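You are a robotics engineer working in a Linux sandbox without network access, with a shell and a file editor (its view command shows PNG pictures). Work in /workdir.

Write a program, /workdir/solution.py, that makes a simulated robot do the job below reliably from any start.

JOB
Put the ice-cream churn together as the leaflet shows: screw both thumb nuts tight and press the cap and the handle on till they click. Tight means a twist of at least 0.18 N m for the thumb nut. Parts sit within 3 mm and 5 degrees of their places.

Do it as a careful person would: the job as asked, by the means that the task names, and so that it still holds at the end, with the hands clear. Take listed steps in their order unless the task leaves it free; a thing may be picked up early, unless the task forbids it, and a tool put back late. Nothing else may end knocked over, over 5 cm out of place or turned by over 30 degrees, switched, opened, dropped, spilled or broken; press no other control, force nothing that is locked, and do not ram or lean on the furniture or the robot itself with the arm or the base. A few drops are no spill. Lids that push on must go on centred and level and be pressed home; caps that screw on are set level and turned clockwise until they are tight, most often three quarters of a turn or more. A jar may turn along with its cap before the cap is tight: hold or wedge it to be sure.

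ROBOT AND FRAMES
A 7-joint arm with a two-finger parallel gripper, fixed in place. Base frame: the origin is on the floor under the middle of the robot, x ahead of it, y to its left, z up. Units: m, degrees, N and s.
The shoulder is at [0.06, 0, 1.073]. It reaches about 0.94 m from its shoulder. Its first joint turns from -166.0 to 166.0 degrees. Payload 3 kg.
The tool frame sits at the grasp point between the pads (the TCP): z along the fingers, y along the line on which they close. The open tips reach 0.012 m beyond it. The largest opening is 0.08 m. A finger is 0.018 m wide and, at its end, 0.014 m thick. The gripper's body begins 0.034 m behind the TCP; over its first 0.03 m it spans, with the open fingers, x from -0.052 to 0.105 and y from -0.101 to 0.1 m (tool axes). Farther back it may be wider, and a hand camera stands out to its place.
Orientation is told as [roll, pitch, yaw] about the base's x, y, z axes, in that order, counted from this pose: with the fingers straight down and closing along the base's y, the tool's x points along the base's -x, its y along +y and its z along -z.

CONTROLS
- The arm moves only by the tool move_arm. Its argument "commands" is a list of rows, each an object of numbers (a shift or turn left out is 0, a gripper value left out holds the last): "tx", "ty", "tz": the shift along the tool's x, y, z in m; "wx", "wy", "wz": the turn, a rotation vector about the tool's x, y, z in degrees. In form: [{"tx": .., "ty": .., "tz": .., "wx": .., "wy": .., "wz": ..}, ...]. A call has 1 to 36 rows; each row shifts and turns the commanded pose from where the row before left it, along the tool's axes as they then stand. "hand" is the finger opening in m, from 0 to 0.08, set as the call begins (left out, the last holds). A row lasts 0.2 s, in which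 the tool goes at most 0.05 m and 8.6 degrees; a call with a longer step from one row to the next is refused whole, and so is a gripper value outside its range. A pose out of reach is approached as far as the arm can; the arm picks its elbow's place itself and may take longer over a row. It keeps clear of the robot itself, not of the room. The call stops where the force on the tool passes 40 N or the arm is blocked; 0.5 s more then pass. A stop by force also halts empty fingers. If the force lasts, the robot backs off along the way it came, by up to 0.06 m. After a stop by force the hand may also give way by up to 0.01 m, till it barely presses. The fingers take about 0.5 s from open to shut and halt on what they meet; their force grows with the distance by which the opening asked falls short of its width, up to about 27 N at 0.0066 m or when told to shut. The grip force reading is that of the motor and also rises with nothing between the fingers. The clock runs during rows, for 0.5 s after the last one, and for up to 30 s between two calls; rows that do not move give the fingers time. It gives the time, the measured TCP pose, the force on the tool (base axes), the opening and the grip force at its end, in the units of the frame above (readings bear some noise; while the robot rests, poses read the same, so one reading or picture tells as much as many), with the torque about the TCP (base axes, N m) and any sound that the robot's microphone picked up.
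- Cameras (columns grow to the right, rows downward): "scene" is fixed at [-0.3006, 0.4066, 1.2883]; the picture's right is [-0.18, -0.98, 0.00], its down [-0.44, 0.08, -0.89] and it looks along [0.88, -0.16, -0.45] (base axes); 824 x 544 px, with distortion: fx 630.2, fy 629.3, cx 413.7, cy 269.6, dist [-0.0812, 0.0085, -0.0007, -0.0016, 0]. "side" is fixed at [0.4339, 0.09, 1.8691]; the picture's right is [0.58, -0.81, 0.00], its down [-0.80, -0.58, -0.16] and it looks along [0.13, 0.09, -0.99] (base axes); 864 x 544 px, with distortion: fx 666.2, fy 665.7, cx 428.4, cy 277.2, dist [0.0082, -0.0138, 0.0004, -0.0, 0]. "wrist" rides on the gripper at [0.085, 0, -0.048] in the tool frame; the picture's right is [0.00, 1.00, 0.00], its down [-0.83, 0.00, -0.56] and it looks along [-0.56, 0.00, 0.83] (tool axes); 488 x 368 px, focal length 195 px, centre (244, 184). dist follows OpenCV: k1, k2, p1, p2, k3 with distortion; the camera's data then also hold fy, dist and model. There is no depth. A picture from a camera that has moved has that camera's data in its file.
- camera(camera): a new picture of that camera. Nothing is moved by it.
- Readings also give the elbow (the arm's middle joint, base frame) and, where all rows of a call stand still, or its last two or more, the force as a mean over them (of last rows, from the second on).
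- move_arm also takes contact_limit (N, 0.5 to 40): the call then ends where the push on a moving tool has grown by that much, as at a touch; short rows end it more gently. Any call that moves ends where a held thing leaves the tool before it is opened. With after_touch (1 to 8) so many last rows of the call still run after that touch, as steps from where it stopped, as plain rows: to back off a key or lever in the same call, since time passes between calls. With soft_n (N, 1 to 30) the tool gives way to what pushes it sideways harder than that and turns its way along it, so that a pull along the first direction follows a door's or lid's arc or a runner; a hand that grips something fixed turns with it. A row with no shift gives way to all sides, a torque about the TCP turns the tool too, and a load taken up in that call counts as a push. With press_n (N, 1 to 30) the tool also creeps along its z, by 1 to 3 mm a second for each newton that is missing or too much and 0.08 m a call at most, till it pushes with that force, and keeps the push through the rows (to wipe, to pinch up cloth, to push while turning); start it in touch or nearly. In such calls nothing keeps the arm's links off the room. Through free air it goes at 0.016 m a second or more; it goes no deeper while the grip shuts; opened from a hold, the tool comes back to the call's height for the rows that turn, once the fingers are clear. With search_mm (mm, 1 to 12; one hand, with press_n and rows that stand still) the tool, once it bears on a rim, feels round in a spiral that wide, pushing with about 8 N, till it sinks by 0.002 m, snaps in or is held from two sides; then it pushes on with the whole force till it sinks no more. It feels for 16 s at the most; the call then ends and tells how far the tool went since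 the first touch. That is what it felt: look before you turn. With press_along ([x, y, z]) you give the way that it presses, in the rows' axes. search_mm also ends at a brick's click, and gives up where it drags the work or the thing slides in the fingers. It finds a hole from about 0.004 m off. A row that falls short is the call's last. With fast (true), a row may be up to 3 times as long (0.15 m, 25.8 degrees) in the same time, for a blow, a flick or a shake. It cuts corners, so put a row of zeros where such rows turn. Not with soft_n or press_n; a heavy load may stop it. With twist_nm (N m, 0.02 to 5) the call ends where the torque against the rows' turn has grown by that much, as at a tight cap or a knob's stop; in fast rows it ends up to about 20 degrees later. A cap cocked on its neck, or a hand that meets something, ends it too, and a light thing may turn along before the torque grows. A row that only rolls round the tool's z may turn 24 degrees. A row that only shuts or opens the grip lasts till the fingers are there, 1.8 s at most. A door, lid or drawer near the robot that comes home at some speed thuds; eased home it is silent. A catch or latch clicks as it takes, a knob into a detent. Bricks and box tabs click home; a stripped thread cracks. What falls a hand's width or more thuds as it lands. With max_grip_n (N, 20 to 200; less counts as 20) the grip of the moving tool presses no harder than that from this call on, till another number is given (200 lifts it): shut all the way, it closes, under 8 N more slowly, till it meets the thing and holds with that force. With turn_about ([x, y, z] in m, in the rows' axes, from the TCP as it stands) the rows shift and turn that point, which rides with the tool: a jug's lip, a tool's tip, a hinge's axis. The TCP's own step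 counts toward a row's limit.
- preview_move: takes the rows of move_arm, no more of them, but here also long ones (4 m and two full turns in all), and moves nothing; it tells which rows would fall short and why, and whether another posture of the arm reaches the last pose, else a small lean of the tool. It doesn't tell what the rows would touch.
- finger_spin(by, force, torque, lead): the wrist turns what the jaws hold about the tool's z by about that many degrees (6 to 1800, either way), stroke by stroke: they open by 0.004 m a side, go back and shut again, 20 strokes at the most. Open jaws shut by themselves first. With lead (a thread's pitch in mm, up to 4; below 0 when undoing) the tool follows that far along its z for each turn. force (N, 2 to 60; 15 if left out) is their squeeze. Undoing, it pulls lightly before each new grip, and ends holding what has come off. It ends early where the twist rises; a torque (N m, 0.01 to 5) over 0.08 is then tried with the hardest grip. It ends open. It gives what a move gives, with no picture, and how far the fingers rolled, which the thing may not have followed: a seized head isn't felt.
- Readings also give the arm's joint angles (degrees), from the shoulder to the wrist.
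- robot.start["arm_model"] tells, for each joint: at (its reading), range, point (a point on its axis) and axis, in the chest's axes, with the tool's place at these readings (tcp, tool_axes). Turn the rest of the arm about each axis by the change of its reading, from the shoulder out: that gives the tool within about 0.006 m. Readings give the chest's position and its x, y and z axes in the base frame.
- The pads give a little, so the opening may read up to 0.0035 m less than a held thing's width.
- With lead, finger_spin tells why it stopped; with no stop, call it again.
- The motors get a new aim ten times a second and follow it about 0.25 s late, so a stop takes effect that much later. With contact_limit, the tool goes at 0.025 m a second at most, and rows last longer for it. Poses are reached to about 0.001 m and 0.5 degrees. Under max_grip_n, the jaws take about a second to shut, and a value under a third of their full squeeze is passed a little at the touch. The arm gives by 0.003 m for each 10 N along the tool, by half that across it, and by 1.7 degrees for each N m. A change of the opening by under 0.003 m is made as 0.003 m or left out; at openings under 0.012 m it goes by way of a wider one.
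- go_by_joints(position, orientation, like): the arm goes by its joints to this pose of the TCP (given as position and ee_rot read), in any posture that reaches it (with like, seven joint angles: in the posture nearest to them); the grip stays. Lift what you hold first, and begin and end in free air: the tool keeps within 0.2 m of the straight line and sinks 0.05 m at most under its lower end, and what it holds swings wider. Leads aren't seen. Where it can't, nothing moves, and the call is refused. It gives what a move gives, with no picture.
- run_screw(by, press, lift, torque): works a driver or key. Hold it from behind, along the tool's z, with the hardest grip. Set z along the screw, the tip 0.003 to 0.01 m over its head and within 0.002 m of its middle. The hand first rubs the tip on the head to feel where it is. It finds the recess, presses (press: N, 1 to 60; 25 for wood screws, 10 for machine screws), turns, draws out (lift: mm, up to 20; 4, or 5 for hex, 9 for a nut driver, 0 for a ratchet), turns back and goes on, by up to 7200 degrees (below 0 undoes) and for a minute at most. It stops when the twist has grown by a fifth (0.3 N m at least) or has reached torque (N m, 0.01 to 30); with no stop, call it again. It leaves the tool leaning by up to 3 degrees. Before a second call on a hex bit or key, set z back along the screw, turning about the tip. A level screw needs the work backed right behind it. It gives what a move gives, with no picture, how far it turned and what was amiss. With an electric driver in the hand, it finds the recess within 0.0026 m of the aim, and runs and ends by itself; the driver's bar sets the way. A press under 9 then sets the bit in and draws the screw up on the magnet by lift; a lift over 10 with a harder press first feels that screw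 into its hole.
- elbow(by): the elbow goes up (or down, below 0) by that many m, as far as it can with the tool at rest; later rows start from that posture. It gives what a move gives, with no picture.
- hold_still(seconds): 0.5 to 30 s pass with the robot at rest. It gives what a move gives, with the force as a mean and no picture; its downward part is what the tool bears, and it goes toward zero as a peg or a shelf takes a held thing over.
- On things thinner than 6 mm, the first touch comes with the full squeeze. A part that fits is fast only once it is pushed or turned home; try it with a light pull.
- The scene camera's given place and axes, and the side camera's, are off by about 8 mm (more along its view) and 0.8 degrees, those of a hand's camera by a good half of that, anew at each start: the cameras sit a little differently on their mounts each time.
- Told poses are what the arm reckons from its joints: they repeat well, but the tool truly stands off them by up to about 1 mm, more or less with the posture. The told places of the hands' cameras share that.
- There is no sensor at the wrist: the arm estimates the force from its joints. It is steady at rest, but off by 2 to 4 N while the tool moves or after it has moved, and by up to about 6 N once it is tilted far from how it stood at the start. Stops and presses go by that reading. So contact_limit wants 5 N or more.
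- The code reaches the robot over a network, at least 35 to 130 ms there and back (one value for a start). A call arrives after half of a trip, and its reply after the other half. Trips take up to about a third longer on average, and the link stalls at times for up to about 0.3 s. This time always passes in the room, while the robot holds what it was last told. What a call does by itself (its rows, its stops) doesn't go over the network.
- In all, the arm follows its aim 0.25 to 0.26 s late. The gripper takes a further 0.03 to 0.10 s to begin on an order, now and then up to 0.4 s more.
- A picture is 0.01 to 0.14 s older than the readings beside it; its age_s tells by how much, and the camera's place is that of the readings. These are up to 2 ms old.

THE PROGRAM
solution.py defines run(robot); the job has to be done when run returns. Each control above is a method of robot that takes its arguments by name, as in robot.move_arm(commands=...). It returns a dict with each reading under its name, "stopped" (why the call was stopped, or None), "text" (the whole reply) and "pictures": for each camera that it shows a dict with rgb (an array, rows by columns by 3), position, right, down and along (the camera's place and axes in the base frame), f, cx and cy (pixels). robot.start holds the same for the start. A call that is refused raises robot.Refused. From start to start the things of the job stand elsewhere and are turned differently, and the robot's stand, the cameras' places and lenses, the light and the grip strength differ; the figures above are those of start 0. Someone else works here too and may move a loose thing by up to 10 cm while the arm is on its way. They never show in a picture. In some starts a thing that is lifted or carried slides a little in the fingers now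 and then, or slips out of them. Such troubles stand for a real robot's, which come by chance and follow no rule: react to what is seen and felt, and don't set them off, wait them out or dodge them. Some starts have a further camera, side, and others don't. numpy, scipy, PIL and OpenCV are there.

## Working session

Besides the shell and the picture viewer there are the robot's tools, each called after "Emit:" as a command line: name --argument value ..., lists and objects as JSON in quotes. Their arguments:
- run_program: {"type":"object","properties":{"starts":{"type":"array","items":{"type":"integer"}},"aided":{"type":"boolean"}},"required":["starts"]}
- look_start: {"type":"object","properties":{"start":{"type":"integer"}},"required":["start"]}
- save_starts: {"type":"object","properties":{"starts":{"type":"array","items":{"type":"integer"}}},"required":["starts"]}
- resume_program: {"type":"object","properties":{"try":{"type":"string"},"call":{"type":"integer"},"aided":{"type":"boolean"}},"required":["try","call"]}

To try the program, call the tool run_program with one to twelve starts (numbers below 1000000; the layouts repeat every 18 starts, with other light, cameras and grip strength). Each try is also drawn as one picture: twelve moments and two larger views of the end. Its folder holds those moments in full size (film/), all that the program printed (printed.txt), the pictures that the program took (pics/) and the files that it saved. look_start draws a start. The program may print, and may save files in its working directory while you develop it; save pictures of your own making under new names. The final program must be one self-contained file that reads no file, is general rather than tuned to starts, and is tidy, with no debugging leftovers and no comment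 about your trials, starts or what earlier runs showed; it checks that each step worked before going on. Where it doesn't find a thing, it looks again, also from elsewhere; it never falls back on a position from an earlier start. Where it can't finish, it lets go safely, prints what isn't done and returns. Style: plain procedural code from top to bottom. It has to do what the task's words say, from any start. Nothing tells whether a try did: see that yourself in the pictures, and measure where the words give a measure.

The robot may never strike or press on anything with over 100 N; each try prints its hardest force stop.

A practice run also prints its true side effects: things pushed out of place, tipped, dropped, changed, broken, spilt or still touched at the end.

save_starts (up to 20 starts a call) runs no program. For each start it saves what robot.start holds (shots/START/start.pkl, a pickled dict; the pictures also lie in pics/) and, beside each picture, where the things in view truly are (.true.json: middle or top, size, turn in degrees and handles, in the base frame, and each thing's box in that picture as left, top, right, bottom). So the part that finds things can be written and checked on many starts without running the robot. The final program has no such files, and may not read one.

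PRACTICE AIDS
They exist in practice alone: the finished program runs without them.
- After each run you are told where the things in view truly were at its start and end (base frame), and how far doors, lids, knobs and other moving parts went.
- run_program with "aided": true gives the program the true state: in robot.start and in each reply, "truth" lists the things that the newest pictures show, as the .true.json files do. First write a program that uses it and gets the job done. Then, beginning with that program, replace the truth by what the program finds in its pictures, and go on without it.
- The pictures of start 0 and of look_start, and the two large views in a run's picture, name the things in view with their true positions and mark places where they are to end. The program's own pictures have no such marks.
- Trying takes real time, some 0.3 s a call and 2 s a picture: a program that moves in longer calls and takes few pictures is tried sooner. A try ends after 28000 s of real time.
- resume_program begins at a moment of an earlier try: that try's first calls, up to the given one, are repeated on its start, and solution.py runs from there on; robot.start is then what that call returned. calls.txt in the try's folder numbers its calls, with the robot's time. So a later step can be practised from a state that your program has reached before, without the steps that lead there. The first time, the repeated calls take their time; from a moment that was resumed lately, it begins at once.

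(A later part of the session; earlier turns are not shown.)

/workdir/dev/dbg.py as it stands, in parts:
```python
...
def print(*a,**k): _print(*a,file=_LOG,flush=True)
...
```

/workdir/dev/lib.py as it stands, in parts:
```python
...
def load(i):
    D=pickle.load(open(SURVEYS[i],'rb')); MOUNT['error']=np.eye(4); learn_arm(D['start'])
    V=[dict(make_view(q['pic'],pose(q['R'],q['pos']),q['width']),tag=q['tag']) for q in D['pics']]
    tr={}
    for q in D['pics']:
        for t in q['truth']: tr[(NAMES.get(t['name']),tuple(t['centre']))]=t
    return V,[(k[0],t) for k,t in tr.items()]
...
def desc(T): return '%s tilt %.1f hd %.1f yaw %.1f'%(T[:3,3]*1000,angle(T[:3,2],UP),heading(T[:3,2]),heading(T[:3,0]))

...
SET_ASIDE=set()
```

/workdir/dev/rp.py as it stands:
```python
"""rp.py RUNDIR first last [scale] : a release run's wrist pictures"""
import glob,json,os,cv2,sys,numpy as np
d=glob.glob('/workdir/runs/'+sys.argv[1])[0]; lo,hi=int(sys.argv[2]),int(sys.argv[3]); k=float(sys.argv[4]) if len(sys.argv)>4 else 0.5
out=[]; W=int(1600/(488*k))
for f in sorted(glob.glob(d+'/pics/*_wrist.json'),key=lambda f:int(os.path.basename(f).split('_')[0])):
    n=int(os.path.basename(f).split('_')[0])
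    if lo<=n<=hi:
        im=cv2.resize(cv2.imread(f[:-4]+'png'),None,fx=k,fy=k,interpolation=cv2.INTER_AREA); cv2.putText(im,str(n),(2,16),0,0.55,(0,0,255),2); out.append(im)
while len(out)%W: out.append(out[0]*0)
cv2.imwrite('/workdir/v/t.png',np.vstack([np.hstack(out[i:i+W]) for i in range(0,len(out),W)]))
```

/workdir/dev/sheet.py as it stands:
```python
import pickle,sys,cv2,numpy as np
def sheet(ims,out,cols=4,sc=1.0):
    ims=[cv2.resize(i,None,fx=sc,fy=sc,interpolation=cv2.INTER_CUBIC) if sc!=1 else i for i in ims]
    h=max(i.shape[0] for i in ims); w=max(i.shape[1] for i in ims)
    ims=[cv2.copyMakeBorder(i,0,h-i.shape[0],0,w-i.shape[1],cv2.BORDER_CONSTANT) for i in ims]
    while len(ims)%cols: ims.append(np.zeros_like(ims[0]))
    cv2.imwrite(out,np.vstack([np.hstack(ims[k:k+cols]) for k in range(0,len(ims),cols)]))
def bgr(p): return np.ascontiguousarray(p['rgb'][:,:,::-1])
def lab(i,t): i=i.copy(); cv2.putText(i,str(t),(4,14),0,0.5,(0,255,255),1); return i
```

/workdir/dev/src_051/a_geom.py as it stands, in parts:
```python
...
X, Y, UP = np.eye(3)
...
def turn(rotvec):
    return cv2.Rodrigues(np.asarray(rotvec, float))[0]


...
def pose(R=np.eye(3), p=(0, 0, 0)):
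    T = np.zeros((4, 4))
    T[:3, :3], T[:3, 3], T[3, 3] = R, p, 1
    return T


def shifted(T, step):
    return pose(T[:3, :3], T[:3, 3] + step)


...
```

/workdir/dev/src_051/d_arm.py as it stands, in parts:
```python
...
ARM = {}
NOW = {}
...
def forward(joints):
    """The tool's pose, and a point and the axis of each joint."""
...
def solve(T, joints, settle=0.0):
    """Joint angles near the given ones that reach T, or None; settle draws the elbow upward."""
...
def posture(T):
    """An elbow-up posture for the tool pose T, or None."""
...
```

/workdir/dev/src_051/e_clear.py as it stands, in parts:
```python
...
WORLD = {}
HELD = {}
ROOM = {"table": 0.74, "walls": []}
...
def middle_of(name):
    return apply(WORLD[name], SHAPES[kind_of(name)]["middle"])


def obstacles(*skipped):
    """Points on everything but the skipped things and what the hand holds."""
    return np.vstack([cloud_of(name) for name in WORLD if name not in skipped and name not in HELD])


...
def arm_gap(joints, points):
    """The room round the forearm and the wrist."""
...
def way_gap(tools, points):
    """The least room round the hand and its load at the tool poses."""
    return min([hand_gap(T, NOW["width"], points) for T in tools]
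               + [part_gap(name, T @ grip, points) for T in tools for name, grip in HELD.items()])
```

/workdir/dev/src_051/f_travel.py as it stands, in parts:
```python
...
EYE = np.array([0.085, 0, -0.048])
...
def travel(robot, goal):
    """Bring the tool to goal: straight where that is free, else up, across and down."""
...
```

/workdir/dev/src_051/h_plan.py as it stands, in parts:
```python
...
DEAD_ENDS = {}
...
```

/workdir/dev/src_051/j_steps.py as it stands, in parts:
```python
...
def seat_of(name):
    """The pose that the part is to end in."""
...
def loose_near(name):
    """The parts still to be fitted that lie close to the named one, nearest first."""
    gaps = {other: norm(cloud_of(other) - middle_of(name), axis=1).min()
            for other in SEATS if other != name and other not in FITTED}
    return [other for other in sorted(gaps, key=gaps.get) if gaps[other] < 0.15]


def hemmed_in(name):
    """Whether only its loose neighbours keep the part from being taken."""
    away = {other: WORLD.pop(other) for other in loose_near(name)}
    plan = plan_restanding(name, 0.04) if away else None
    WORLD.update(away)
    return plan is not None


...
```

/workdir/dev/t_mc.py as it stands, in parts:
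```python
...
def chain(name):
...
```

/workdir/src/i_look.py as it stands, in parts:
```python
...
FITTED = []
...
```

```bash
cd /workdir; cat dev/lib.py; cat dev/t_near.py; cat dev/t_mc.py; cat dev/t_all.py; ls runs | grep -E "start(3|21|39|57|75|93|111|129|201)$"; nproc
```

```text
import os,sys,glob,json,pickle,time; sys.path.insert(0,'/workdir/dev')
from sheet import *
for _f in sorted(glob.glob(os.environ.get('SRC','/workdir/src')+'/*.py')): exec(compile(open(_f).read(),_f,'exec'),globals())
np.set_printoptions(precision=2,suppress=True,linewidth=170)
NAMES={'churn tub':'tub','churn can':'can','churn dasher':'dasher','can lid':'lid','churn bridge':'bridge','white bush':'bush','red crank':'crank','thumb nut':'nut','shaft cap':'cap','crank handle':'handle','crank board':'wide board','dasher board':'narrow board','leaflet':'leaflet'}
SURVEYS={int(f.split('start')[1].split('/')[0]):f for f in sorted(glob.glob('/workdir/runs/00[67]_start*/pics.pkl'))}
def load(i):
    D=pickle.load(open(SURVEYS[i],'rb')); MOUNT['error']=np.eye(4); learn_arm(D['start'])
    V=[dict(make_view(q['pic'],pose(q['R'],q['pos']),q['width']),tag=q['tag']) for q in D['pics']]
    tr={}
    for q in D['pics']:
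        for t in q['truth']: tr[(NAMES.get(t['name']),tuple(t['centre']))]=t
    return V,[(k[0],t) for k,t in tr.items()]
def draw(items,view,size=300,pad=1.3,others=(),whole=False):
    uv=np.vstack([project(view,apply(T,seen_edges(k,T,view,others)[0])) for k,T in items]+[np.zeros((0,2))])
    if whole:
        im=cv2.resize(bgr(view),None,fx=whole,fy=whole,interpolation=cv2.INTER_CUBIC); uv=(uv+.5)*whole-.5
    else:
        b=project(view,apply(items[0][1],SHAPES[items[0][0]]['cloud']))
        c=(b.min(0)+b.max(0))/2; r=min(250,(b.max(0)-b.min(0)).max()/2*pad)
        k=size/(2*r); A=np.array([[k,0,size/2-k*c[0]],[0,k,size/2-k*c[1]]])
        im=cv2.warpAffine(bgr(view),A,(size,size),flags=cv2.INTER_CUBIC); uv=uv@A[:,:2].T+A[:,2]
    for u in uv: cv2.circle(im,(int(round(u[0])),int(round(u[1]))),1 if not whole else 0,(255,0,255),-1)
    return im
MOUNTS=pickle.load(open('/workdir/dev/mounts.pkl','rb'))
def loadc(i):
    V,tr=load(i); MOUNT['error']=MOUNTS[i]; [mounted(v) for v in V]; WORLD.clear(); HELD.clear(); return V,tr
def from_truth(k,t):
    R=about(UP,t['yaw'])
    if 'board' in k: return pose(R,t['centre'][:2]+[0.74])
    return pose(R,np.array(t['centre'])-R@SHAPES[k]['middle'])
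def desc(T): return '%s tilt %.1f hd %.1f yaw %.1f'%(T[:3,3]*1000,angle(T[:3,2],UP),heading(T[:3,2]),heading(T[:3,0]))

def log(*a,**k): pass
def loadrun(d,state='end'):
    d=glob.glob('/workdir/runs/'+d)[0]; S=pickle.load(open(d+'/state_%s.pkl'%state,'rb'))
    for k,v in S.items():
        if k=='FITTED': FITTED[:]=v
        else: globals()[k].clear(); globals()[k].update(v)
    return pickle.load(open(d+'/pics.pkl','rb'))
def V_(q): return make_view(q['pic'],q['tool'],q['width'])
def truth_of(P,name,T):
    k=kind_of(name); m=apply(T,SHAPES[k]['middle']); ts=[t for q in P for t in q['truth'] if NAMES.get(t['name'])==k]
    return min(ts,key=lambda t:norm(m-t['centre']))
def swing(a, b):
    axis = np.cross(a, b)
    if norm(axis) < 1e-9: axis = np.cross(a, [0.6, 0.8, 0.01])
    return about(axis, angle(a, b))
SET_ASIDE=set()
# t_near.py seed n names...: landings near the tub -> is there a chain of plans?
from lib import *
import t_mc as M
runs=sorted(glob.glob('/workdir/runs/043_start*')+glob.glob('/workdir/runs/037_start*'))
RMAX=float(os.environ.get('RMAX',.14))
def setup(seed,name):
    R=np.random.default_rng(seed); d=runs[R.integers(len(runs))]; S=pickle.load(open(d+'/state_survey.pkl','rb'))
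    for k,v in S.items():
        if k!='FITTED': globals()[k].clear(); globals()[k].update(v)
    FITTED.clear(); DEAD_ENDS.clear(); SET_ASIDE.clear(); kind=kind_of(name)
    for n in SEATS:
        if n==name: break
        WORLD[n]=seat_of(n); FITTED.append(n)
    pts=obstacles(name); a=R.uniform(0,360); tilt=R.choice(M.ST[kind])
    for k in range(999):
        if k%50==49: a=R.uniform(0,360)
        spot=apply(WORLD['tub'],about(UP,a)@X*R.uniform(.088,RMAX)); spot[2]=floor_under(spot[None])[0]
        T=resting(kind,about(UP,R.uniform(0,360))@about(Y if SHAPES[kind]['round'] else X,tilt),spot); c=cloud_of(name,T)
        if room_gap(c).min()>-.002 and cdist(c[::3],near(pts,spot,.3)).min()>.003 and norm((c-WORLD['tub'][:3,3])[:,:2],axis=1).min()>.08: break
    WORLD[name]=T; return tilt
if __name__=='__main__':
    s0,n=int(sys.argv[1]),int(sys.argv[2])
    for name in sys.argv[3:]:
        bad=0; t0=time.time(); dr=0
        for seed in range(s0,s0+n):
            tilt=setup(seed+1000*len(name),name); rel=apply(inv(WORLD['tub']),middle_of(name)); ok,o=M.chain(name); bad+=not ok; dr+='drag' in o or 'slide' in o
            if not ok or os.environ.get('ALL'): print(name,seed,'t%d'%tilt,'r%.0f a%.0f'%(norm(rel[:2])*1000,heading(rel)),o[:150],flush=True)
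        print('==',name,'bad',bad,'drags',dr,'of',n,'%.0fs'%(time.time()-t0),flush=True)
# t_mc.py seed n kinds...: random landing poses -> is there a chain of plans?
from lib import *
from t_lie import top
ST=dict(can=[90],dasher=[89,-89],lid=[180],bridge=[0,90,90],crank=[180,90,-90],nut=[0,90,180],bush=[0,80,180],cap=[90,180],handle=[86])
runs=sorted(glob.glob('/workdir/runs/023_start*'))
def setup(seed,name):
    R=np.random.default_rng(seed); d=runs[R.integers(len(runs))]; S=pickle.load(open(d+'/state_survey.pkl','rb'))
    for k,v in S.items():
        if k!='FITTED': globals()[k].clear(); globals()[k].update(v)
    FITTED.clear(); DEAD_ENDS.clear(); SET_ASIDE.clear(); kind=kind_of(name)
    for n in SEATS:
        if n==name: break
        WORLD[n]=seat_of(n); FITTED.append(n)
    a,b=middle_of(name),WORLD['tub'][:3,3]; pts=obstacles(name)
    while True:
        spot=a+(b-a)*R.uniform(.1,1)+R.normal(0,.06,3); spot[2]=floor_under(spot[None])[0]; tilt=R.choice(ST[kind])
        T=resting(kind,about(UP,R.uniform(0,360))@about(Y if SHAPES[kind]['round'] else X,tilt),spot)
        if may_lie_at(name,spot[None])[0] and room_gap(cloud_of(name,T)).min()>-.002 and cdist(cloud_of(name,T)[::3],near(pts,spot,.3)).min()>.003: break
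    WORLD[name]=T; return tilt
def d2(T): return '%.0f'%(angle(-T[:3,2],UP)*np.sign(T[2,0]))
def chain(name):
    kind, seat, rise = kind_of(name), seat_of(name), SEATS[name][3] * MM; o=''
    if kind == "nut": seat = shifted(seat, THREAD * UP)
    spins = range(0, 360, 30) if SHAPES[kind]["round"] else (0, 180) if kind == "bridge" else (0,)
    for k in range(7):
        plan = plan_move(name, grip_options(name,GRIPS[kind],STEEPEST[kind]), 0.04, [[spun(seat, spin) for spin in spins]], rise)
        if plan: return True,o+' D%.0f(%s>%s)'%(plan['cost'],d2(plan['take']),d2(plan['goal']@inv(plan['grip'])))
        DEAD_ENDS.setdefault(name,[]).append(WORLD[name]); plan=plan_restanding(name,0.04); who=name
        if not plan:
            sh=None
            sl=None
            for rem in 'asd' if hemmed_in(name) else 'sda':
                if rem=='a':
                    for who in loose_near(name):
                        if who=='dasher' or who in SET_ASIDE: continue
                        SET_ASIDE.add(who); plan=plan_restanding(who,.04)
                        if plan: o+=' aside '+who; break
                elif rem=='s':
                    if o.count('slide')<2: sl=plan_slide(name)
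                else: sh=plan_drag(name)
                if plan or sh or sl: break
            if sl:
                SET_ASIDE.add('tub'); d=(sl[2]-sl[1])[:3,3]; move_churn(shifted(WORLD['tub'],d)); seat=shifted(seat,d); o+=' slide%.0f(%s)'%(norm(d)*1000,d2(sl[1])); continue
            if sh:
                d=(sh[2]-sh[1])[:3,3]; WORLD[name]=shifted(WORLD[name],.85*d); o+=' drag%.0f%s'%(norm(d)*1000,(apply(inv(WORLD['tub']),middle_of(name))[:2]*1000).round()); continue
        if not plan: return False,o+' NONE'
        G=plan['goal']; t=angle(G[:3,2],UP); o+=' R%.0f(w%.0f %s>%s t%.0f)'%(plan['cost'],plan['width']*1000,d2(plan['take']),d2(G@inv(plan['grip'])),t)
        if t<(80 if kind_of(who) in('lid','bridge') else 20) and who!='dasher':
            m=apply(G,SHAPES[kind_of(who)]['middle']); m[2]=floor_under(m[None])[0]; G=resting(kind_of(who),swing(G[:3,2],UP)@G[:3,:3],m)
        WORLD[who]=G
    return False,o+' LOOP'
if __name__=='__main__':
    s0,n=int(sys.argv[1]),int(sys.argv[2])
    for name in sys.argv[3:]:
        bad=0; t0=time.time()
        for seed in range(s0,s0+n):
            tilt=setup(seed,name); rel=apply(inv(WORLD['tub']),middle_of(name)); ok,o=chain(name); bad+=not ok
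            if not ok or os.environ.get('ALL'): print(name,seed,'t%d'%tilt,(rel[:2]*1000).round(),o,flush=True)
        print('==',name,'bad',bad,'of',n,'%.0fs'%(time.time()-t0),flush=True)
from lib import *
import t_mc
M=t_mc
seen={}
for d in sorted(glob.glob('/workdir/runs/0[234]*/state_survey.pkl')):
    seen[int(d.split('start')[1].split('/')[0])%18]=d
for lay in map(int,sys.argv[1:]):
    S=pickle.load(open(seen[lay],'rb'))
    for k,v in S.items():
        if k!='FITTED': globals()[k].clear(); globals()[k].update(v)
    FITTED.clear(); DEAD_ENDS.clear(); SET_ASIDE.clear(); o=''; t0=time.time()
    for name in SEATS:
        ok,s=M.chain(name); WORLD[name]=seat_of(name); FITTED.append(name)
        if not ok or 'R' in s or float(s.split('D')[1].split('(')[0])>4: o+=' | '+name+s
    print(lay,seen[lay][14:26],'%.0fs'%(time.time()-t0),o,flush=True)
002_start3
007_start3
023_start21
025_start39
030_start57
043_start93
044_start111
050_start201
051_start129
2
```

```bash
cd /workdir/dev; cat > t_l3.py <<'E'
from lib import *
import t_mc as M
for d in sys.argv[1:]:
  for seed in range(3):
    S=pickle.load(open(glob.glob('/workdir/runs/%s/state_survey.pkl'%d)[0],'rb'))
    for k,v in S.items():
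        if k!='FITTED': globals()[k].clear(); globals()[k].update(v)
    FITTED.clear(); DEAD_ENDS.clear(); SET_ASIDE.clear()
    R=np.random.default_rng(seed)
    for n in ('can','dasher','lid','bridge'): WORLD[n]=seat_of(n); FITTED.append(n)
    name=max(('nut 1','nut 2'),key=lambda n:middle_of(n)[0])
    if seed: WORLD[name]=shifted(WORLD[name],R.normal(0,.001,3)*[1,1,.3])@pose(turn(R.normal(0,.015,3)))
    t0=time.time(); DEAD_ENDS[name]=[WORLD[name]]; h=hemmed_in(name); ln=loose_near(name); DEAD_ENDS.clear()
    print(d,name,middle_of(name)*1000,'wall',[round(float((middle_of(name)-s)@o),3) for s,o in ROOM['walls']],'hemmed',h,ln,M.chain(name),'%.0fs'%(time.time()-t0),flush=True)
E
(OMP_NUM_THREADS=1 python3 t_l3.py 050_start201 043_start93 > /tmp/a.txt &  OMP_NUM_THREADS=1 python3 t_l3.py 030_start57 025_start39 > /tmp/b.txt; wait); cat /tmp/a.txt /tmp/b.txt
```

```text
050_start201 nut 1 [929.04 153.43 747.5 ] wall [0.284, 0.441] hemmed False ['handle', 'crank', 'bush'] (True, ' drag90[231. 194.] aside handle R6(w26 -7>60 t0) D12(43>45)') 21s
050_start201 nut 1 [929.21 154.18 747.6 ] wall [0.284, 0.441] hemmed True ['handle', 'crank', 'bush'] (True, ' aside handle R6(w26 -7>60 t0) aside crank R2(w9 -2>0 t0) R11(w28 44>45 t0) D0(0>0)') 24s
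050_start201 nut 1 [928.89 152.77 747.38] wall [0.283, 0.442] hemmed True ['handle', 'crank', 'bush'] (True, ' aside handle R6(w26 -7>60 t0) aside crank R2(w9 -2>0 t0) R11(w28 46>45 t0) D0(0>0)') 24s
043_start93 nut 1 [927.99 152.91 747.17] wall [0.282, 0.441] hemmed False ['handle', 'crank', 'bush'] (True, ' drag30[290. 146.] aside handle R7(w26 -12>55 t0) aside crank R2(w9 -2>0 t0) D6(-21>-25)') 25s
043_start93 nut 1 [928.47 153.6  747.26] wall [0.282, 0.44] hemmed False ['handle', 'crank', 'bush'] (True, ' drag90[230. 195.] aside handle R7(w26 -12>55 t0) D12(42>45)') 21s
043_start93 nut 1 [928.43 152.13 747.03] wall [0.281, 0.441] hemmed False ['handle', 'crank', 'bush'] (True, ' drag90[231. 194.] aside handle R7(w26 -12>55 t0) R12(w28 42>45 t0) D1(0>0)') 29s
030_start57 nut 1 [928.6  152.9  747.16] wall [0.282, 0.442] hemmed True ['handle', 'crank', 'bush'] (True, ' aside handle R7(w26 -7>60 t0) aside crank R2(w9 -2>0 t0) R11(w28 45>45 t0) D0(0>0)') 26s
030_start57 nut 1 [928.76 153.77 747.26] wall [0.283, 0.441] hemmed True ['handle', 'crank', 'bush'] (True, ' aside handle R7(w26 -7>60 t0) aside crank R2(w9 -2>0 t0) D11(46>45)') 14s
030_start57 nut 1 [928.44 152.48 747.03] wall [0.282, 0.442] hemmed False ['handle', 'crank', 'bush'] (True, ' drag90[231. 193.] aside handle R7(w26 -7>60 t0) D10(41>40)') 21s
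025_start39 nut 1 [930.13 151.49 748.43] wall [0.284, 0.441] hemmed False ['handle', 'crank', 'bush'] (True, ' drag30[287. 149.] aside handle R7(w26 -12>55 t0) aside crank R2(w9 -2>0 t0) D9(42>45)') 27s
025_start39 nut 1 [930.66 152.3  748.5 ] wall [0.284, 0.44] hemmed False ['handle', 'crank', 'bush'] (True, ' drag30[323. 153.] aside handle R7(w26 -12>55 t0) aside crank R2(w9 -2>0 t0) R17(w28 45>50 t0) D0(0>0)') 31s
025_start39 nut 1 [930.68 150.94 748.26] wall [0.283, 0.441] hemmed False ['handle', 'crank', 'bush'] (True, ' drag90[232. 194.] drag60[182. 185.] aside handle R7(w26 -12>55 t0) D12(39>40)') 44s
```

```bash
cd /workdir; python3 - <<'E'
import json,glob,os,numpy as np
d='runs/051_start127'
L=[l.split() for l in open(d+'/calls.txt')]
fs=sorted(glob.glob(d+'/pics/*_wrist.json'),key=lambda f:int(os.path.basename(f).split('_')[0]))
cams=[l for l in L if l[3]=='camera']; print(len(fs),len(cams))
for f,c in list(zip(fs[-len(cams):],cams))[-48:]:
    j=json.load(open(f)); n=int(os.path.basename(f).split('_')[0])
    R=np.c_[j['right'],j['down'],j['along']]
    C=np.array([[0,1,0],[-.83,0,-.56],[-.56,0,.83]]).T
    Rt=R@C.T; tcp=j['position']-Rt@[.085,0,-.048]
    print(n,c[0],c[1],tcp.round(3),'lean %.0f'%np.degrees(np.arccos(np.clip(-Rt[2,2],-1,1))))
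E
```

```text
152 151
586 535 1269.5 [0.601 0.31  1.013] lean 0
592 541 1279.3 [0.59  0.144 0.805] lean 0
596 545 1286.0 [0.596 0.133 0.803] lean 14
602 550 1298.1 [0.59  0.145 0.845] lean 0
608 556 1307.5 [0.589 0.144 0.806] lean 0
615 563 1318.3 [0.589 0.144 0.797] lean 0
621 569 1324.7 [0.581 0.332 0.97 ] lean 0
631 579 1343.4 [0.582 0.332 0.999] lean 0
635 583 1348.4 [0.581 0.333 1.   ] lean 0
639 587 1357.7 [0.581 0.333 1.   ] lean 0
644 592 1363.8 [0.598 0.309 1.012] lean 0
649 596 1369.8 [0.602 0.308 1.013] lean 0
653 600 1374.8 [0.601 0.309 1.012] lean 0
658 605 1381.9 [ 0.84  -0.045  0.819] lean 0
662 609 1386.9 [ 0.838 -0.046  0.819] lean 0
666 613 1391.9 [ 0.837 -0.046  0.82 ] lean 0
671 618 1403.6 [ 0.852 -0.049  0.808] lean 0
678 625 1414.0 [ 0.852 -0.048  0.798] lean 0
684 631 1426.0 [0.34  0.443 0.819] lean 69
697 643 1447.2 [0.343 0.441 0.842] lean 0
701 647 1452.4 [0.34  0.441 0.842] lean 0
705 651 1460.2 [0.341 0.443 0.842] lean 0
710 656 1475.2 [0.601 0.309 1.013] lean 0
714 660 1480.9 [0.6   0.308 1.013] lean 0
718 664 1485.9 [0.599 0.31  1.013] lean 0
722 668 1491.3 [0.475 0.364 1.012] lean 22
725 671 1494.6 [0.626 0.278 1.012] lean 25
728 674 1497.7 [0.565 0.319 1.032] lean 0
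731 677 1500.7 [0.566 0.319 1.032] lean 0
734 680 1503.8 [0.566 0.319 1.032] lean 0
738 683 1520.6 [0.531 0.388 1.013] lean 0
742 687 1526.3 [0.529 0.388 1.013] lean 0
746 691 1534.9 [0.531 0.389 1.012] lean 0
751 696 1548.2 [0.336 0.446 0.842] lean 0
758 703 1558.7 [0.336 0.447 0.832] lean 0
764 709 1565.4 [0.551 0.365 0.993] lean 1
772 717 1580.7 [0.552 0.365 1.014] lean 0
776 721 1590.0 [0.554 0.364 1.014] lean 0
780 725 1595.0 [0.553 0.363 1.014] lean 0
793 737 1615.4 [0.552 0.364 1.014] lean 0
797 741 1620.4 [0.552 0.364 1.014] lean 0
801 745 1628.2 [0.553 0.365 1.015] lean 0
805 749 1632.2 [0.532 0.39  1.014] lean 0
809 753 1638.7 [0.531 0.389 1.012] lean 0
813 757 1643.3 [0.509 0.39  1.01 ] lean 15
826 770 1667.9 [0.531 0.389 1.013] lean 0
830 774 1673.6 [0.529 0.388 1.013] lean 0
834 778 1678.3 [0.507 0.389 1.01 ] lean 15
```

View /workdir/runs/051_start127/film.png

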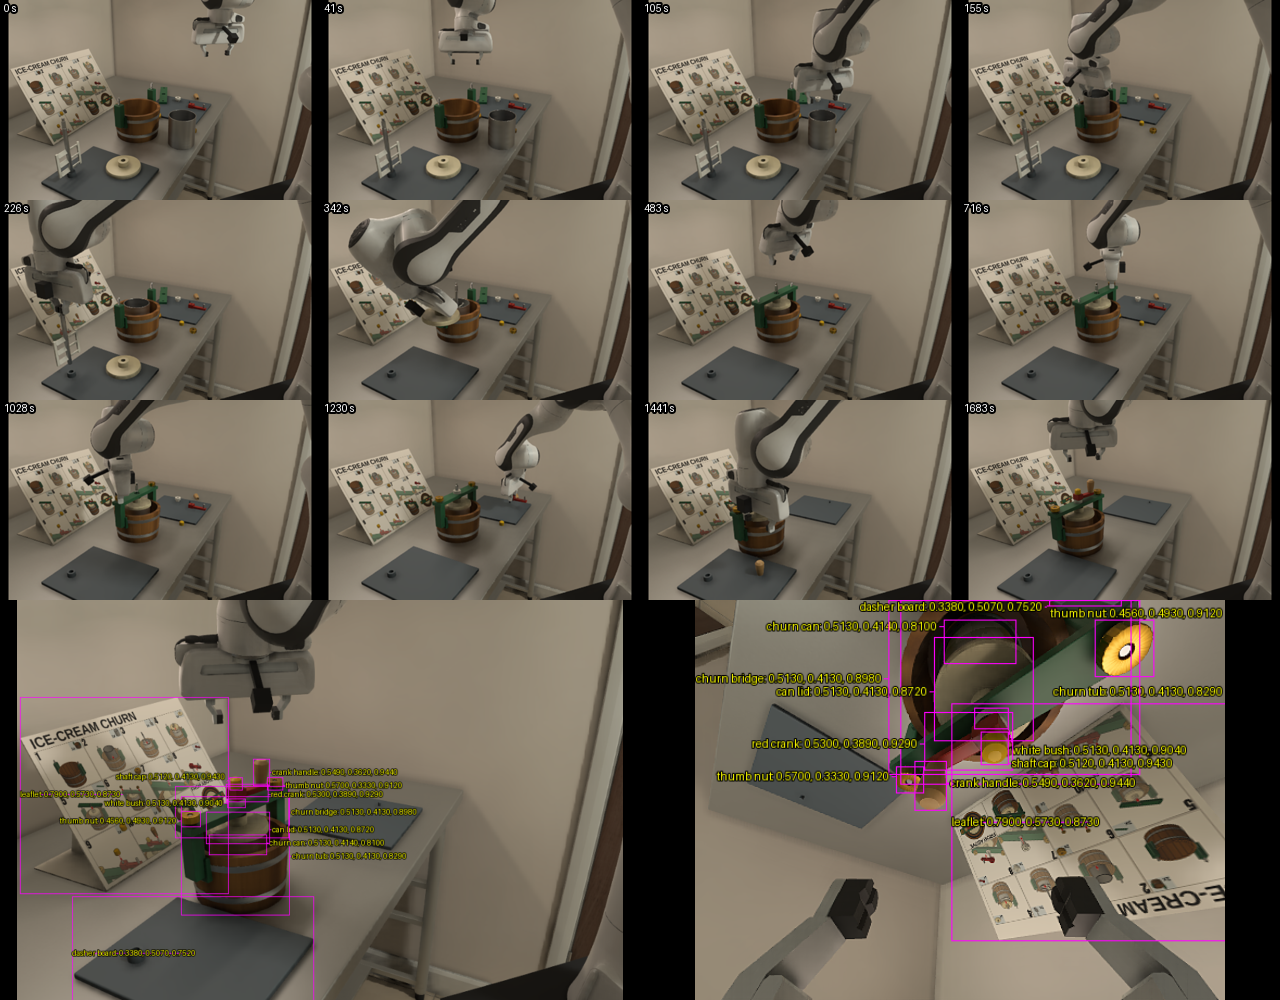

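```bash
cd /workdir; sed -n 612,650p runs/051_start127/calls.txt | tr '\n' ';'; python3 dev/rp.py 051_start127 650 712 0.8; ls runs/051_start127/film
```

```text
612 1391.8 s hold_still;613 1391.9 s camera;614 1396.8 s move_arm;615 1401.6 s go_by_joints;616 1402.5 s move_arm;617 1403.5 s hold_still;618 1403.6 s camera;619 1405.1 s move_arm;620 1408.8 s move_arm;621 1409.8 s move_arm;622 1411.4 s move_arm;623 1412.8 s move_arm;624 1413.9 s hold_still;625 1414.0 s camera;626 1416.8 s move_arm;627 1421.6 s go_by_joints;628 1424.0 s move_arm;629 1424.8 s move_arm;630 1425.9 s hold_still;631 1426.0 s camera;632 1433.5 s move_arm;633 1434.5 s move_arm;634 1436.3 s move_arm;635 1437.7 s move_arm;636 1438.7 s move_arm;637 1440.8 s go_by_joints;638 1442.1 s move_arm;639 1444.2 s move_arm;640 1445.0 s move_arm;641 1446.0 s move_arm;642 1447.1 s hold_still;643 1447.2 s camera;644 1450.2 s go_by_joints;645 1451.1 s move_arm;646 1452.3 s hold_still;647 1452.4 s camera;648 1458.2 s go_by_joints;649 1459.0 s move_arm;650 1460.1 s hold_still;00_0s.png
01_41s.png
02_105s.png
03_155s.png
04_226s.png
05_342s.png
06_483s.png
07_716s.png
08_1028s.png
09_1230s.png
10_1441s.png
11_1683s.png
```

View /workdir/v/t.png

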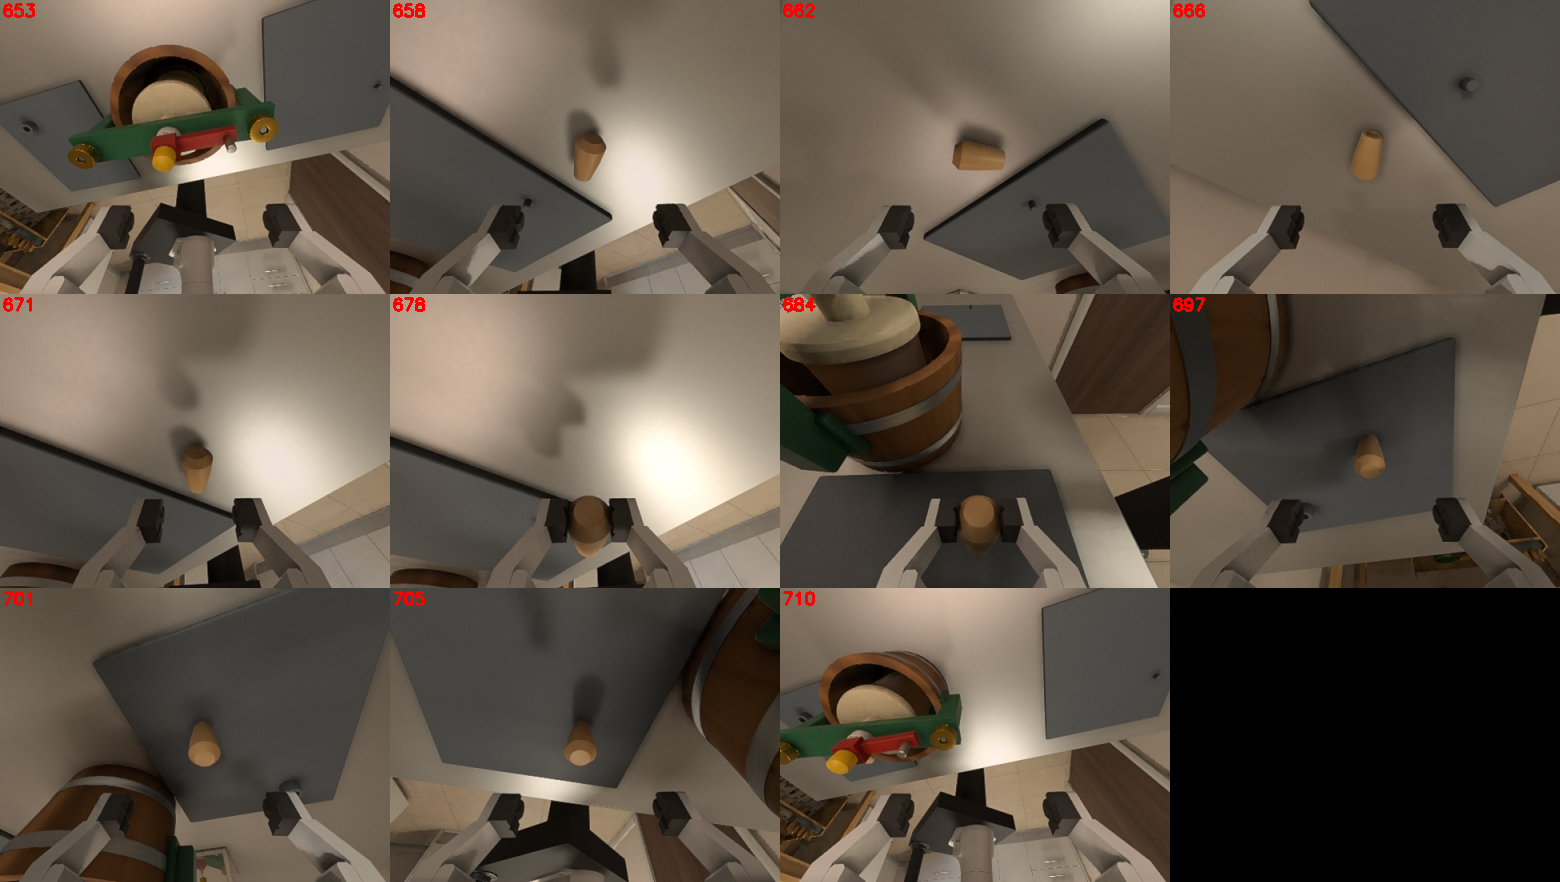

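```bash
cd /workdir; grep -H "truth: .* moved" runs/0[234]*/log.txt | cut -c1-140 | head -70; cat runs/051_start127/pics/678_wrist.json; ls runs/*start109 runs/*start91 runs/*start73 runs/*start55 runs/*start37 runs/*start19 -d 2>/dev/null
```

```text
runs/024_start18/log.txt:      truth: can moved [0.465, 0.113, 0.796] -> [0.556, 0.122, 0.796]
runs/025_start36/log.txt:      truth: can moved [0.594, 0.268, 0.919] -> [0.594, 0.269, 0.81]
runs/025_start36/log.txt:      truth: dasher moved [0.595, 0.267, 0.97] -> [0.594, 0.269, 0.851]
runs/025_start36/log.txt:      truth: lid moved [0.594, 0.269, 0.966] -> [0.595, 0.269, 0.872]
runs/025_start36/log.txt:      truth: bridge moved [0.593, 0.268, 0.963] -> [0.593, 0.268, 0.898]
runs/025_start36/log.txt:      truth: handle moved [0.667, 0.003, 0.762] -> [0.684, -0.059, 0.762]
runs/025_start37/log.txt:      truth: can moved [0.58, 0.335, 0.92] -> [0.582, 0.334, 0.81]
runs/025_start37/log.txt:      truth: dasher moved [0.582, 0.333, 0.97] -> [0.582, 0.333, 0.851]
runs/025_start37/log.txt:      truth: lid moved [0.582, 0.334, 0.967] -> [0.582, 0.333, 0.872]
runs/025_start37/log.txt:      truth: bridge moved [0.58, 0.334, 0.96] -> [0.581, 0.335, 0.898]
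runs/025_start38/log.txt:      truth: can moved [0.559, 0.47, 0.92] -> [0.559, 0.469, 0.81]
runs/025_start39/log.txt:      truth: can moved [0.607, 0.279, 0.919] -> [0.606, 0.279, 0.81]
runs/025_start39/log.txt:      truth: dasher moved [0.606, 0.279, 0.97] -> [0.607, 0.28, 0.851]
runs/025_start39/log.txt:      truth: lid moved [0.526, 0.541, 0.801] -> [0.527, 0.541, 0.761]
runs/025_start39/log.txt:      truth: lid moved [0.527, 0.541, 0.801] -> [0.527, 0.541, 0.761]
runs/025_start39/log.txt:      truth: lid moved [0.526, 0.541, 0.8] -> [0.527, 0.541, 0.761]
runs/025_start39/log.txt:      truth: lid moved [0.527, 0.541, 0.801] -> [0.527, 0.54, 0.761]
runs/025_start39/log.txt:      truth: lid moved [0.608, 0.28, 0.968] -> [0.608, 0.279, 0.872]
runs/025_start39/log.txt:      truth: bridge moved [0.382, 0.466, 0.787] -> [0.383, 0.467, 0.756]
runs/025_start39/log.txt:      truth: bridge moved [0.607, 0.278, 0.96] -> [0.607, 0.279, 0.898]
runs/025_start40/log.txt:      truth: can moved [0.216, 0.419, 0.845] -> [0.216, 0.419, 0.806]
runs/025_start40/log.txt:      truth: dasher moved [0.478, 0.34, 0.97] -> [0.478, 0.342, 0.851]
runs/025_start40/log.txt:      truth: None moved [0.286, 0.583, 0.49] -> [0.23, 0.64, 0.49]
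runs/025_start40/log.txt:      truth: lid moved [0.478, 0.341, 0.968] -> [0.478, 0.341, 0.872]
runs/025_start40/log.txt:      truth: bridge moved [0.478, 0.342, 0.96] -> [0.478, 0.34, 0.898]
runs/025_start41/log.txt:      truth: can moved [0.542, 0.334, 0.919] -> [0.542, 0.335, 0.81]
runs/025_start41/log.txt:      truth: dasher moved [0.543, 0.336, 0.97] -> [0.542, 0.335, 0.851]
runs/025_start41/log.txt:      truth: lid moved [0.541, 0.335, 0.967] -> [0.541, 0.334, 0.872]
runs/025_start41/log.txt:      truth: bridge moved [0.542, 0.333, 0.959] -> [0.542, 0.334, 0.898]
runs/025_start42/log.txt:      truth: can moved [0.551, 0.487, 0.92] -> [0.552, 0.488, 0.81]
runs/025_start42/log.txt:      truth: dasher moved [0.552, 0.488, 0.971] -> [0.552, 0.487, 0.851]
runs/025_start42/log.txt:      truth: lid moved [0.552, 0.489, 0.966] -> [0.552, 0.488, 0.872]
runs/025_start42/log.txt:      truth: bridge moved [0.552, 0.488, 0.959] -> [0.552, 0.487, 0.898]
runs/025_start44/log.txt:      truth: can moved [0.546, 0.345, 0.92] -> [0.546, 0.344, 0.81]
runs/025_start44/log.txt:      truth: dasher moved [0.544, 0.346, 0.939] -> [0.545, 0.344, 0.851]
runs/025_start44/log.txt:      truth: lid moved [0.546, 0.344, 0.967] -> [0.546, 0.343, 0.872]
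runs/025_start44/log.txt:      truth: bridge moved [0.545, 0.344, 0.96] -> [0.545, 0.344, 0.898]
runs/025_start45/log.txt:      truth: can moved [0.562, 0.382, 0.92] -> [0.563, 0.382, 0.81]
runs/025_start45/log.txt:      truth: lid moved [0.196, 0.618, 0.799] -> [0.196, 0.619, 0.761]
runs/025_start45/log.txt:      truth: lid moved [0.196, 0.62, 0.8] -> [0.196, 0.62, 0.761]
runs/025_start45/log.txt:      truth: lid moved [0.195, 0.619, 0.8] -> [0.196, 0.621, 0.76]
runs/025_start45/log.txt:      truth: lid moved [0.199, 0.619, 0.801] -> [0.199, 0.619, 0.761]
runs/025_start45/log.txt:      truth: lid moved [0.199, 0.619, 0.8] -> [0.199, 0.62, 0.761]
runs/025_start45/log.txt:      truth: lid moved [0.199, 0.62, 0.8] -> [0.199, 0.62, 0.761]
runs/025_start45/log.txt:      truth: lid moved [0.199, 0.62, 0.8] -> [0.2, 0.621, 0.761]
runs/025_start45/log.txt:      truth: lid moved [0.199, 0.621, 0.8] -> [0.199, 0.62, 0.761]
runs/025_start45/log.txt:      truth: lid moved [0.2, 0.618, 0.8] -> [0.201, 0.618, 0.761]
runs/025_start47/log.txt:      truth: can moved [0.486, 0.316, 0.919] -> [0.487, 0.315, 0.81]
runs/025_start47/log.txt:      truth: dasher moved [0.486, 0.315, 0.971] -> [0.486, 0.315, 0.851]
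runs/025_start47/log.txt:      truth: lid moved [0.486, 0.315, 0.968] -> [0.486, 0.315, 0.872]
runs/025_start47/log.txt:      truth: bridge moved [0.486, 0.315, 0.959] -> [0.486, 0.315, 0.898]
runs/025_start48/log.txt:      truth: can moved [0.51, 0.31, 0.92] -> [0.509, 0.311, 0.81]
runs/025_start48/log.txt:      truth: dasher moved [0.509, 0.309, 0.97] -> [0.509, 0.31, 0.851]
runs/025_start48/log.txt:      truth: lid moved [0.509, 0.31, 0.968] -> [0.508, 0.311, 0.872]
runs/025_start48/log.txt:      truth: bridge moved [0.51, 0.309, 0.96] -> [0.509, 0.31, 0.898]
runs/025_start50/log.txt:      truth: can moved [0.549, 0.275, 0.92] -> [0.549, 0.273, 0.81]
runs/025_start50/log.txt:      truth: dasher moved [0.548, 0.273, 0.969] -> [0.549, 0.273, 0.851]
runs/025_start50/log.txt:      truth: lid moved [0.548, 0.274, 0.967] -> [0.549, 0.273, 0.872]
runs/025_start50/log.txt:      truth: bridge moved [0.549, 0.273, 0.959] -> [0.548, 0.274, 0.898]
runs/029_start33/log.txt:      truth: bridge moved [0.868, 0.326, 0.746] -> [0.872, 0.313, 0.746]
runs/029_start33/log.txt:      truth: bridge moved [0.872, 0.313, 0.746] -> [0.87, 0.311, 0.75]
runs/029_start33/log.txt:      truth: crank moved [0.594, 0.158, 0.765] -> [0.592, 0.154, 0.765]
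runs/029_start33/log.txt:      truth: bridge moved [0.87, 0.311, 0.75] -> [0.871, 0.312, 0.78]
runs/030_start54/log.txt:      truth: bush moved [0.804, -0.008, 0.76] -> [0.861, 0.026, 0.76]
runs/031_start58/log.txt:      truth: can moved [0.215, 0.418, 0.806] -> [0.238, 0.498, 0.806]
runs/031_start58/log.txt:      truth: bridge moved [0.65, 0.288, 0.753] -> [0.636, 0.292, 0.754]
runs/032_start59/log.txt:      truth: dasher moved [0.289, 0.59, 0.854] -> [0.289, 0.591, 0.843]
runs/034_start55/log.txt:      truth: tub moved [0.58, 0.334, 0.829] -> [0.574, 0.335, 0.829]
runs/034_start55/log.txt:      truth: can moved [0.581, 0.335, 0.81] -> [0.575, 0.336, 0.81]
runs/034_start55/log.txt:      truth: dasher moved [0.58, 0.335, 0.851] -> [0.574, 0.336, 0.851]
{"position": [0.9364, -0.0663, 0.8443], "right": [-0.2073, -0.9783, -0.0016], "down": [-0.7972, 0.168, 0.5799], "along": [-0.567, 0.1215, -0.8147], "f": 195.2, "cx": 244.0, "cy": 184.0, "age_s": 0.03}runs/023_start19
runs/024_start19
runs/025_start37
runs/031_start55
runs/034_start55
runs/037_start73
runs/044_start109
```

```bash
cd /workdir; grep -n -B12 -A6 "truth: tub moved" runs/034_start55/log.txt | cut -c1-220; grep -H "truth: tub moved" runs/0[234]*/log.txt; for r in 025_start37 031_start55 034_start55 037_start73; do echo $r; grep -E "plan  handle|REFUSED" runs/$r/log.txt | cut -c1-200; done
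```

```text
20-[745 c45 p18]   carry:  it is no longer where it was F[1.1, 0.2, 1.4] w28.3  
21-bridge: it is no longer where it was; trying again
22-[745 c45 p18] TROUBLE  F[1.1, 0.2, 1.4] w28.3  
23-[763 c47 p21] measured bridge 0.36 [758.7 308.4 759.4] t89.8 h-102 y-12.0 | err [-34.6   7.6   0.4] true t90 y-12.0
24-[785 c51 p24] tub tub 0.58 [580.  334.3 740.2] t0.0 h0 y-50.7 | err [-0.   0.3 -0.2] true t0 y-51.0
25-[785 c51 p24]   off seat  bridge [ 177.5  -31.8 -138.7] 89.82 38.70
26-[785 c51 p24] restanding 
27-[785 c61 p24] plan  bridge 7.60 [733.3 307.7 774.4] t175.0 h170 y-12.0 -> [326.8 475.4 783.1] t154.5 h-102 y-2.1 [26.  -6.  12.8] goal tilt 65
28-[803 c61 p25]   before  0.63 [-0.1 -0.3  0. ]
29-[810 c61 p25]   shut  [0.6 0.2 0.6] F[0.0, 0.8, 1.5] w12.0  
30-[814 c61 p26]   in hand 0.58 slid 1.9 swung 0.4  w12.0 believed | err [-34.8   7.8   0.9] true t90 y-12.0
31-[814 c61 p26]   SLIPPED 
32:      truth: tub moved [0.58, 0.334, 0.829] -> [0.574, 0.335, 0.829]
33-      truth: can moved [0.581, 0.335, 0.81] -> [0.575, 0.336, 0.81]
34-      truth: dasher moved [0.58, 0.335, 0.851] -> [0.574, 0.336, 0.851]
35-      truth: lid moved [0.581, 0.335, 0.872] -> [0.575, 0.336, 0.872]
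36-[822 c62 p27]   in hand 0.39 slid 0.7 swung 0.2  w12.0 believed | err [-36.9  -0.2  -0.6] true t65 y0.0
37-[830 c62 p27]   lowered  0 [-0.   0.3 -0.5] F[1.0, -1.4, -0.8] w12.0 stopped in row 34: the force on the tool changed by as much as was ask 
38-[852 c63 p30] measured bridge 0.23 [356.2 480.2 769.9] t90.0 h-90 y0.1 | err [-31.8 -12.8  13.9] true t0 y0.0
runs/034_start55/log.txt:      truth: tub moved [0.58, 0.334, 0.829] -> [0.574, 0.335, 0.829]
runs/042_start87/log.txt:      truth: tub moved [0.545, 0.43, 0.829] -> [0.54, 0.434, 0.829]
runs/049_start125/log.txt:      truth: tub moved [0.535, 0.351, 0.829] -> [0.494, 0.358, 0.829]
runs/049_start125/log.txt:      truth: tub moved [0.494, 0.358, 0.829] -> [0.455, 0.345, 0.829]
runs/049_start125/log.txt:      truth: tub moved [0.455, 0.345, 0.829] -> [0.418, 0.323, 0.829]
025_start37
031_start55
034_start55
037_start73
[1575 c435 p135] plan  handle 9.40 [850.6 -47.6 756.2] t178.4 h168 y-12.3 -> [336.  445.6 787. ] t111.0 h-90 y-90.0 [-34.9   0.    6.1] goal tilt 16
[1656 c449 p142] plan  handle 0.10 [336.3 452.9 789.5] t179.6 h-101 y-100.7 -> [620.2 284.6 961.2] t176.7 h137 y-140.9 [-0.  0. 38.] goal tilt 3
```

```bash
cd /workdir/dev; cat > t_127.py <<'E'
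from lib import *
S=pickle.load(open('/workdir/runs/037_start73/state_cap.pkl','rb'))
for k,v in S.items():
    if k!='FITTED': globals()[k].clear(); globals()[k].update(v)
def tool_of(n):
    j=json.load(open('/workdir/runs/051_start127/pics/%d_wrist.json'%n)); R=np.c_[j['right'],j['down'],j['along']]
    C=np.array([[0,1,0],[-.83,0,-.56],[-.56,0,.83]]).T; U,_,Vt=np.linalg.svd(R@C.T); Rt=U@Vt
    return pose(Rt,j['position']-Rt@EYE)
A,B=tool_of(678),tool_of(684); print(desc(A),desc(B)); print(posture(A),posture(B),ARM['range'].T)
HELD['handle']=inv(shifted(A,-.04*UP))@WORLD['handle']; NOW.update(tool=A,joints=posture(A),width=.026)
pts=obstacles()
def go(robot,T,*a,**k):
    print('go',desc(T)); NOW.update(tool=T,joints=solve(T,NOW['joints']))
def by_joints(robot,T,q):
    print('joints',NOW['joints'],q)
    for s in np.linspace(NOW['joints'],q,16):
        F=forward(s)[0]; print('   ',desc(F),'%.0f %.0f'%(way_gap([F],pts)*1000,arm_gap(s,pts)*1000))
    NOW.update(tool=T,joints=q); return True
travel(None,B)
E
OMP_NUM_THREADS=1 python3 t_127.py
```

```text
[852.11 -48.36 798.44] tilt 178.6 hd 164.4 yaw -12.0 [339.75 442.67 819.19] tilt 111.2 hd -45.1 yaw -44.8
[  -3.54   72.92    0.04   40.9     0.29   67.6  -171.69] [ 75.85  42.74  -0.15 105.31 -53.22  86.83 -27.24] [[-164.  -99. -164.    6. -164.  -33. -209.]
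 [ 164.   99.  164.  174.  164.  179.  119.]]Traceback (most recent call last):
  File "/workdir/dev/t_127.py", line 19, in <module>
    travel(None,B)
    ~~~~~~^^^^^^^^
  File "/workdir/src/f_travel.py", line 51, in travel
    go(robot, ends[0][i][1])
    ~~^^^^^^^^^^^^^^^^^^^^^^
  File "/workdir/src/f_travel.py", line 60, in go
    if not move(robot, goal, step, **options) and norm((NOW["tool"] - goal)[:3, 3]) > 1.5 * MM:
           ~~~~^^^^^^^^^^^^^^^^^^^^^^^^^^^^^^
  File "/workdir/src/d_arm.py", line 111, in move
    if note(robot.move_arm(commands=rows[i:i + 36], **options))["stopped"]:
            ^^^^^^^^^^^^^^
AttributeError: 'NoneType' object has no attribute 'move_arm'
```

```bash
cd /workdir/dev; sed -i 's/^travel(None,B)/import lib; lib.go=go; lib.by_joints=by_joints; travel(None,B)/' t_127.py; OMP_NUM_THREADS=1 python3 t_127.py; cat t_trav.py | head -40
```

```text
[852.11 -48.36 798.44] tilt 178.6 hd 164.4 yaw -12.0 [339.75 442.67 819.19] tilt 111.2 hd -45.1 yaw -44.8
[  -3.54   72.92    0.04   40.9     0.29   67.6  -171.69] [ 75.85  42.74  -0.15 105.31 -53.22  86.83 -27.24] [[-164.  -99. -164.    6. -164.  -33. -209.]
 [ 164.   99.  164.  174.  164.  179.  119.]]
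go [852.11 -48.36 878.44] tilt 178.6 hd 164.4 yaw -12.0
joints [  -3.54   64.65    0.03   44.25    0.29   72.51 -171.67] [ 74.56  44.74  -0.1   71.66 -56.82 104.55 -53.72]
    [852.11 -48.36 878.44] tilt 178.6 hd 164.4 yaw -12.0 23 73
    [842.05  11.66 879.19] tilt 174.8 hd -138.2 yaw -13.6 27 126
    [827.72  68.92 881.12] tilt 170.3 hd -125.6 yaw -15.4 27 184
    [809.63 123.28 884.29] tilt 165.8 hd -117.3 yaw -17.1 27 245
    [788.26 174.68 888.73] tilt 161.3 hd -110.2 yaw -18.7 27 283
    [764.01 223.14 894.48] tilt 156.7 hd -103.6 yaw -20.0 27 253
    [737.23 268.71 901.52] tilt 152.2 hd -97.3 yaw -20.8 27 231
    [708.22 311.49 909.88] tilt 147.6 hd -91.2 yaw -21.3 27 214
    [677.19 351.6  919.52] tilt 143.0 hd -85.2 yaw -21.4 26 205
    [644.3  389.16 930.42] tilt 138.4 hd -79.3 yaw -21.2 27 201
    [609.63 424.27 942.55] tilt 133.9 hd -73.4 yaw -21.1 27 203
    [573.22 457.   955.84] tilt 129.3 hd -67.7 yaw -21.2 27 211
    [535.06 487.38 970.23] tilt 124.8 hd -61.9 yaw -22.2 27 235
    [495.13 515.39 985.64] tilt 120.2 hd -56.3 yaw -25.0 27 275
    [ 453.37  540.95 1001.99] tilt 115.7 hd -50.7 yaw -31.4 27 293
    [ 409.75  563.91 1019.19] tilt 111.2 hd -45.1 yaw -44.8 27 293
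go [339.75 442.67 819.19] tilt 111.2 hd -45.1 yaw -44.8
import lib
from lib import *
def go(r,T,*a,**k): print('go',desc(T))
def by_joints(r,T,j):
    print('joints',desc(T),j); OUT.append((here,T,j,NOW['joints'].copy()))
    for k in np.linspace(0,1,6): print('   ',forward(NOW['joints']+(j-NOW['joints'])*k)[0][:3,3])
    return True
lib.go=go; lib.by_joints=by_joints; OUT=[]
for run,i,g,h in (('025_start45',47,[558.7,378.5,887.3],34.5),('025_start39',44,[602.5,274.5,888.3],39.5)):
    P=loadrun(run,'dasher'); q=P[i]; WORLD.update(q['world']); HELD.update(q['held']); here=NOW['tool']=q['tool']; NOW['width']=q['width']; NOW['joints']=posture(here)
    print(desc(here),NOW['joints'],ARM['range'].T)
    for yaw in (h,h+180):
        for lean in (40,-40):
            goal=pose(hand_axes(yaw,lean),np.array(g)/1000+0.095*UP)
            if abs(wrap(heading(goal[:3,2])-h))<5 and abs(wrap(heading(goal[:3,0])-h))<5: travel(None,goal)
pickle.dump(OUT,open('/tmp/trav.pkl','wb'))
```

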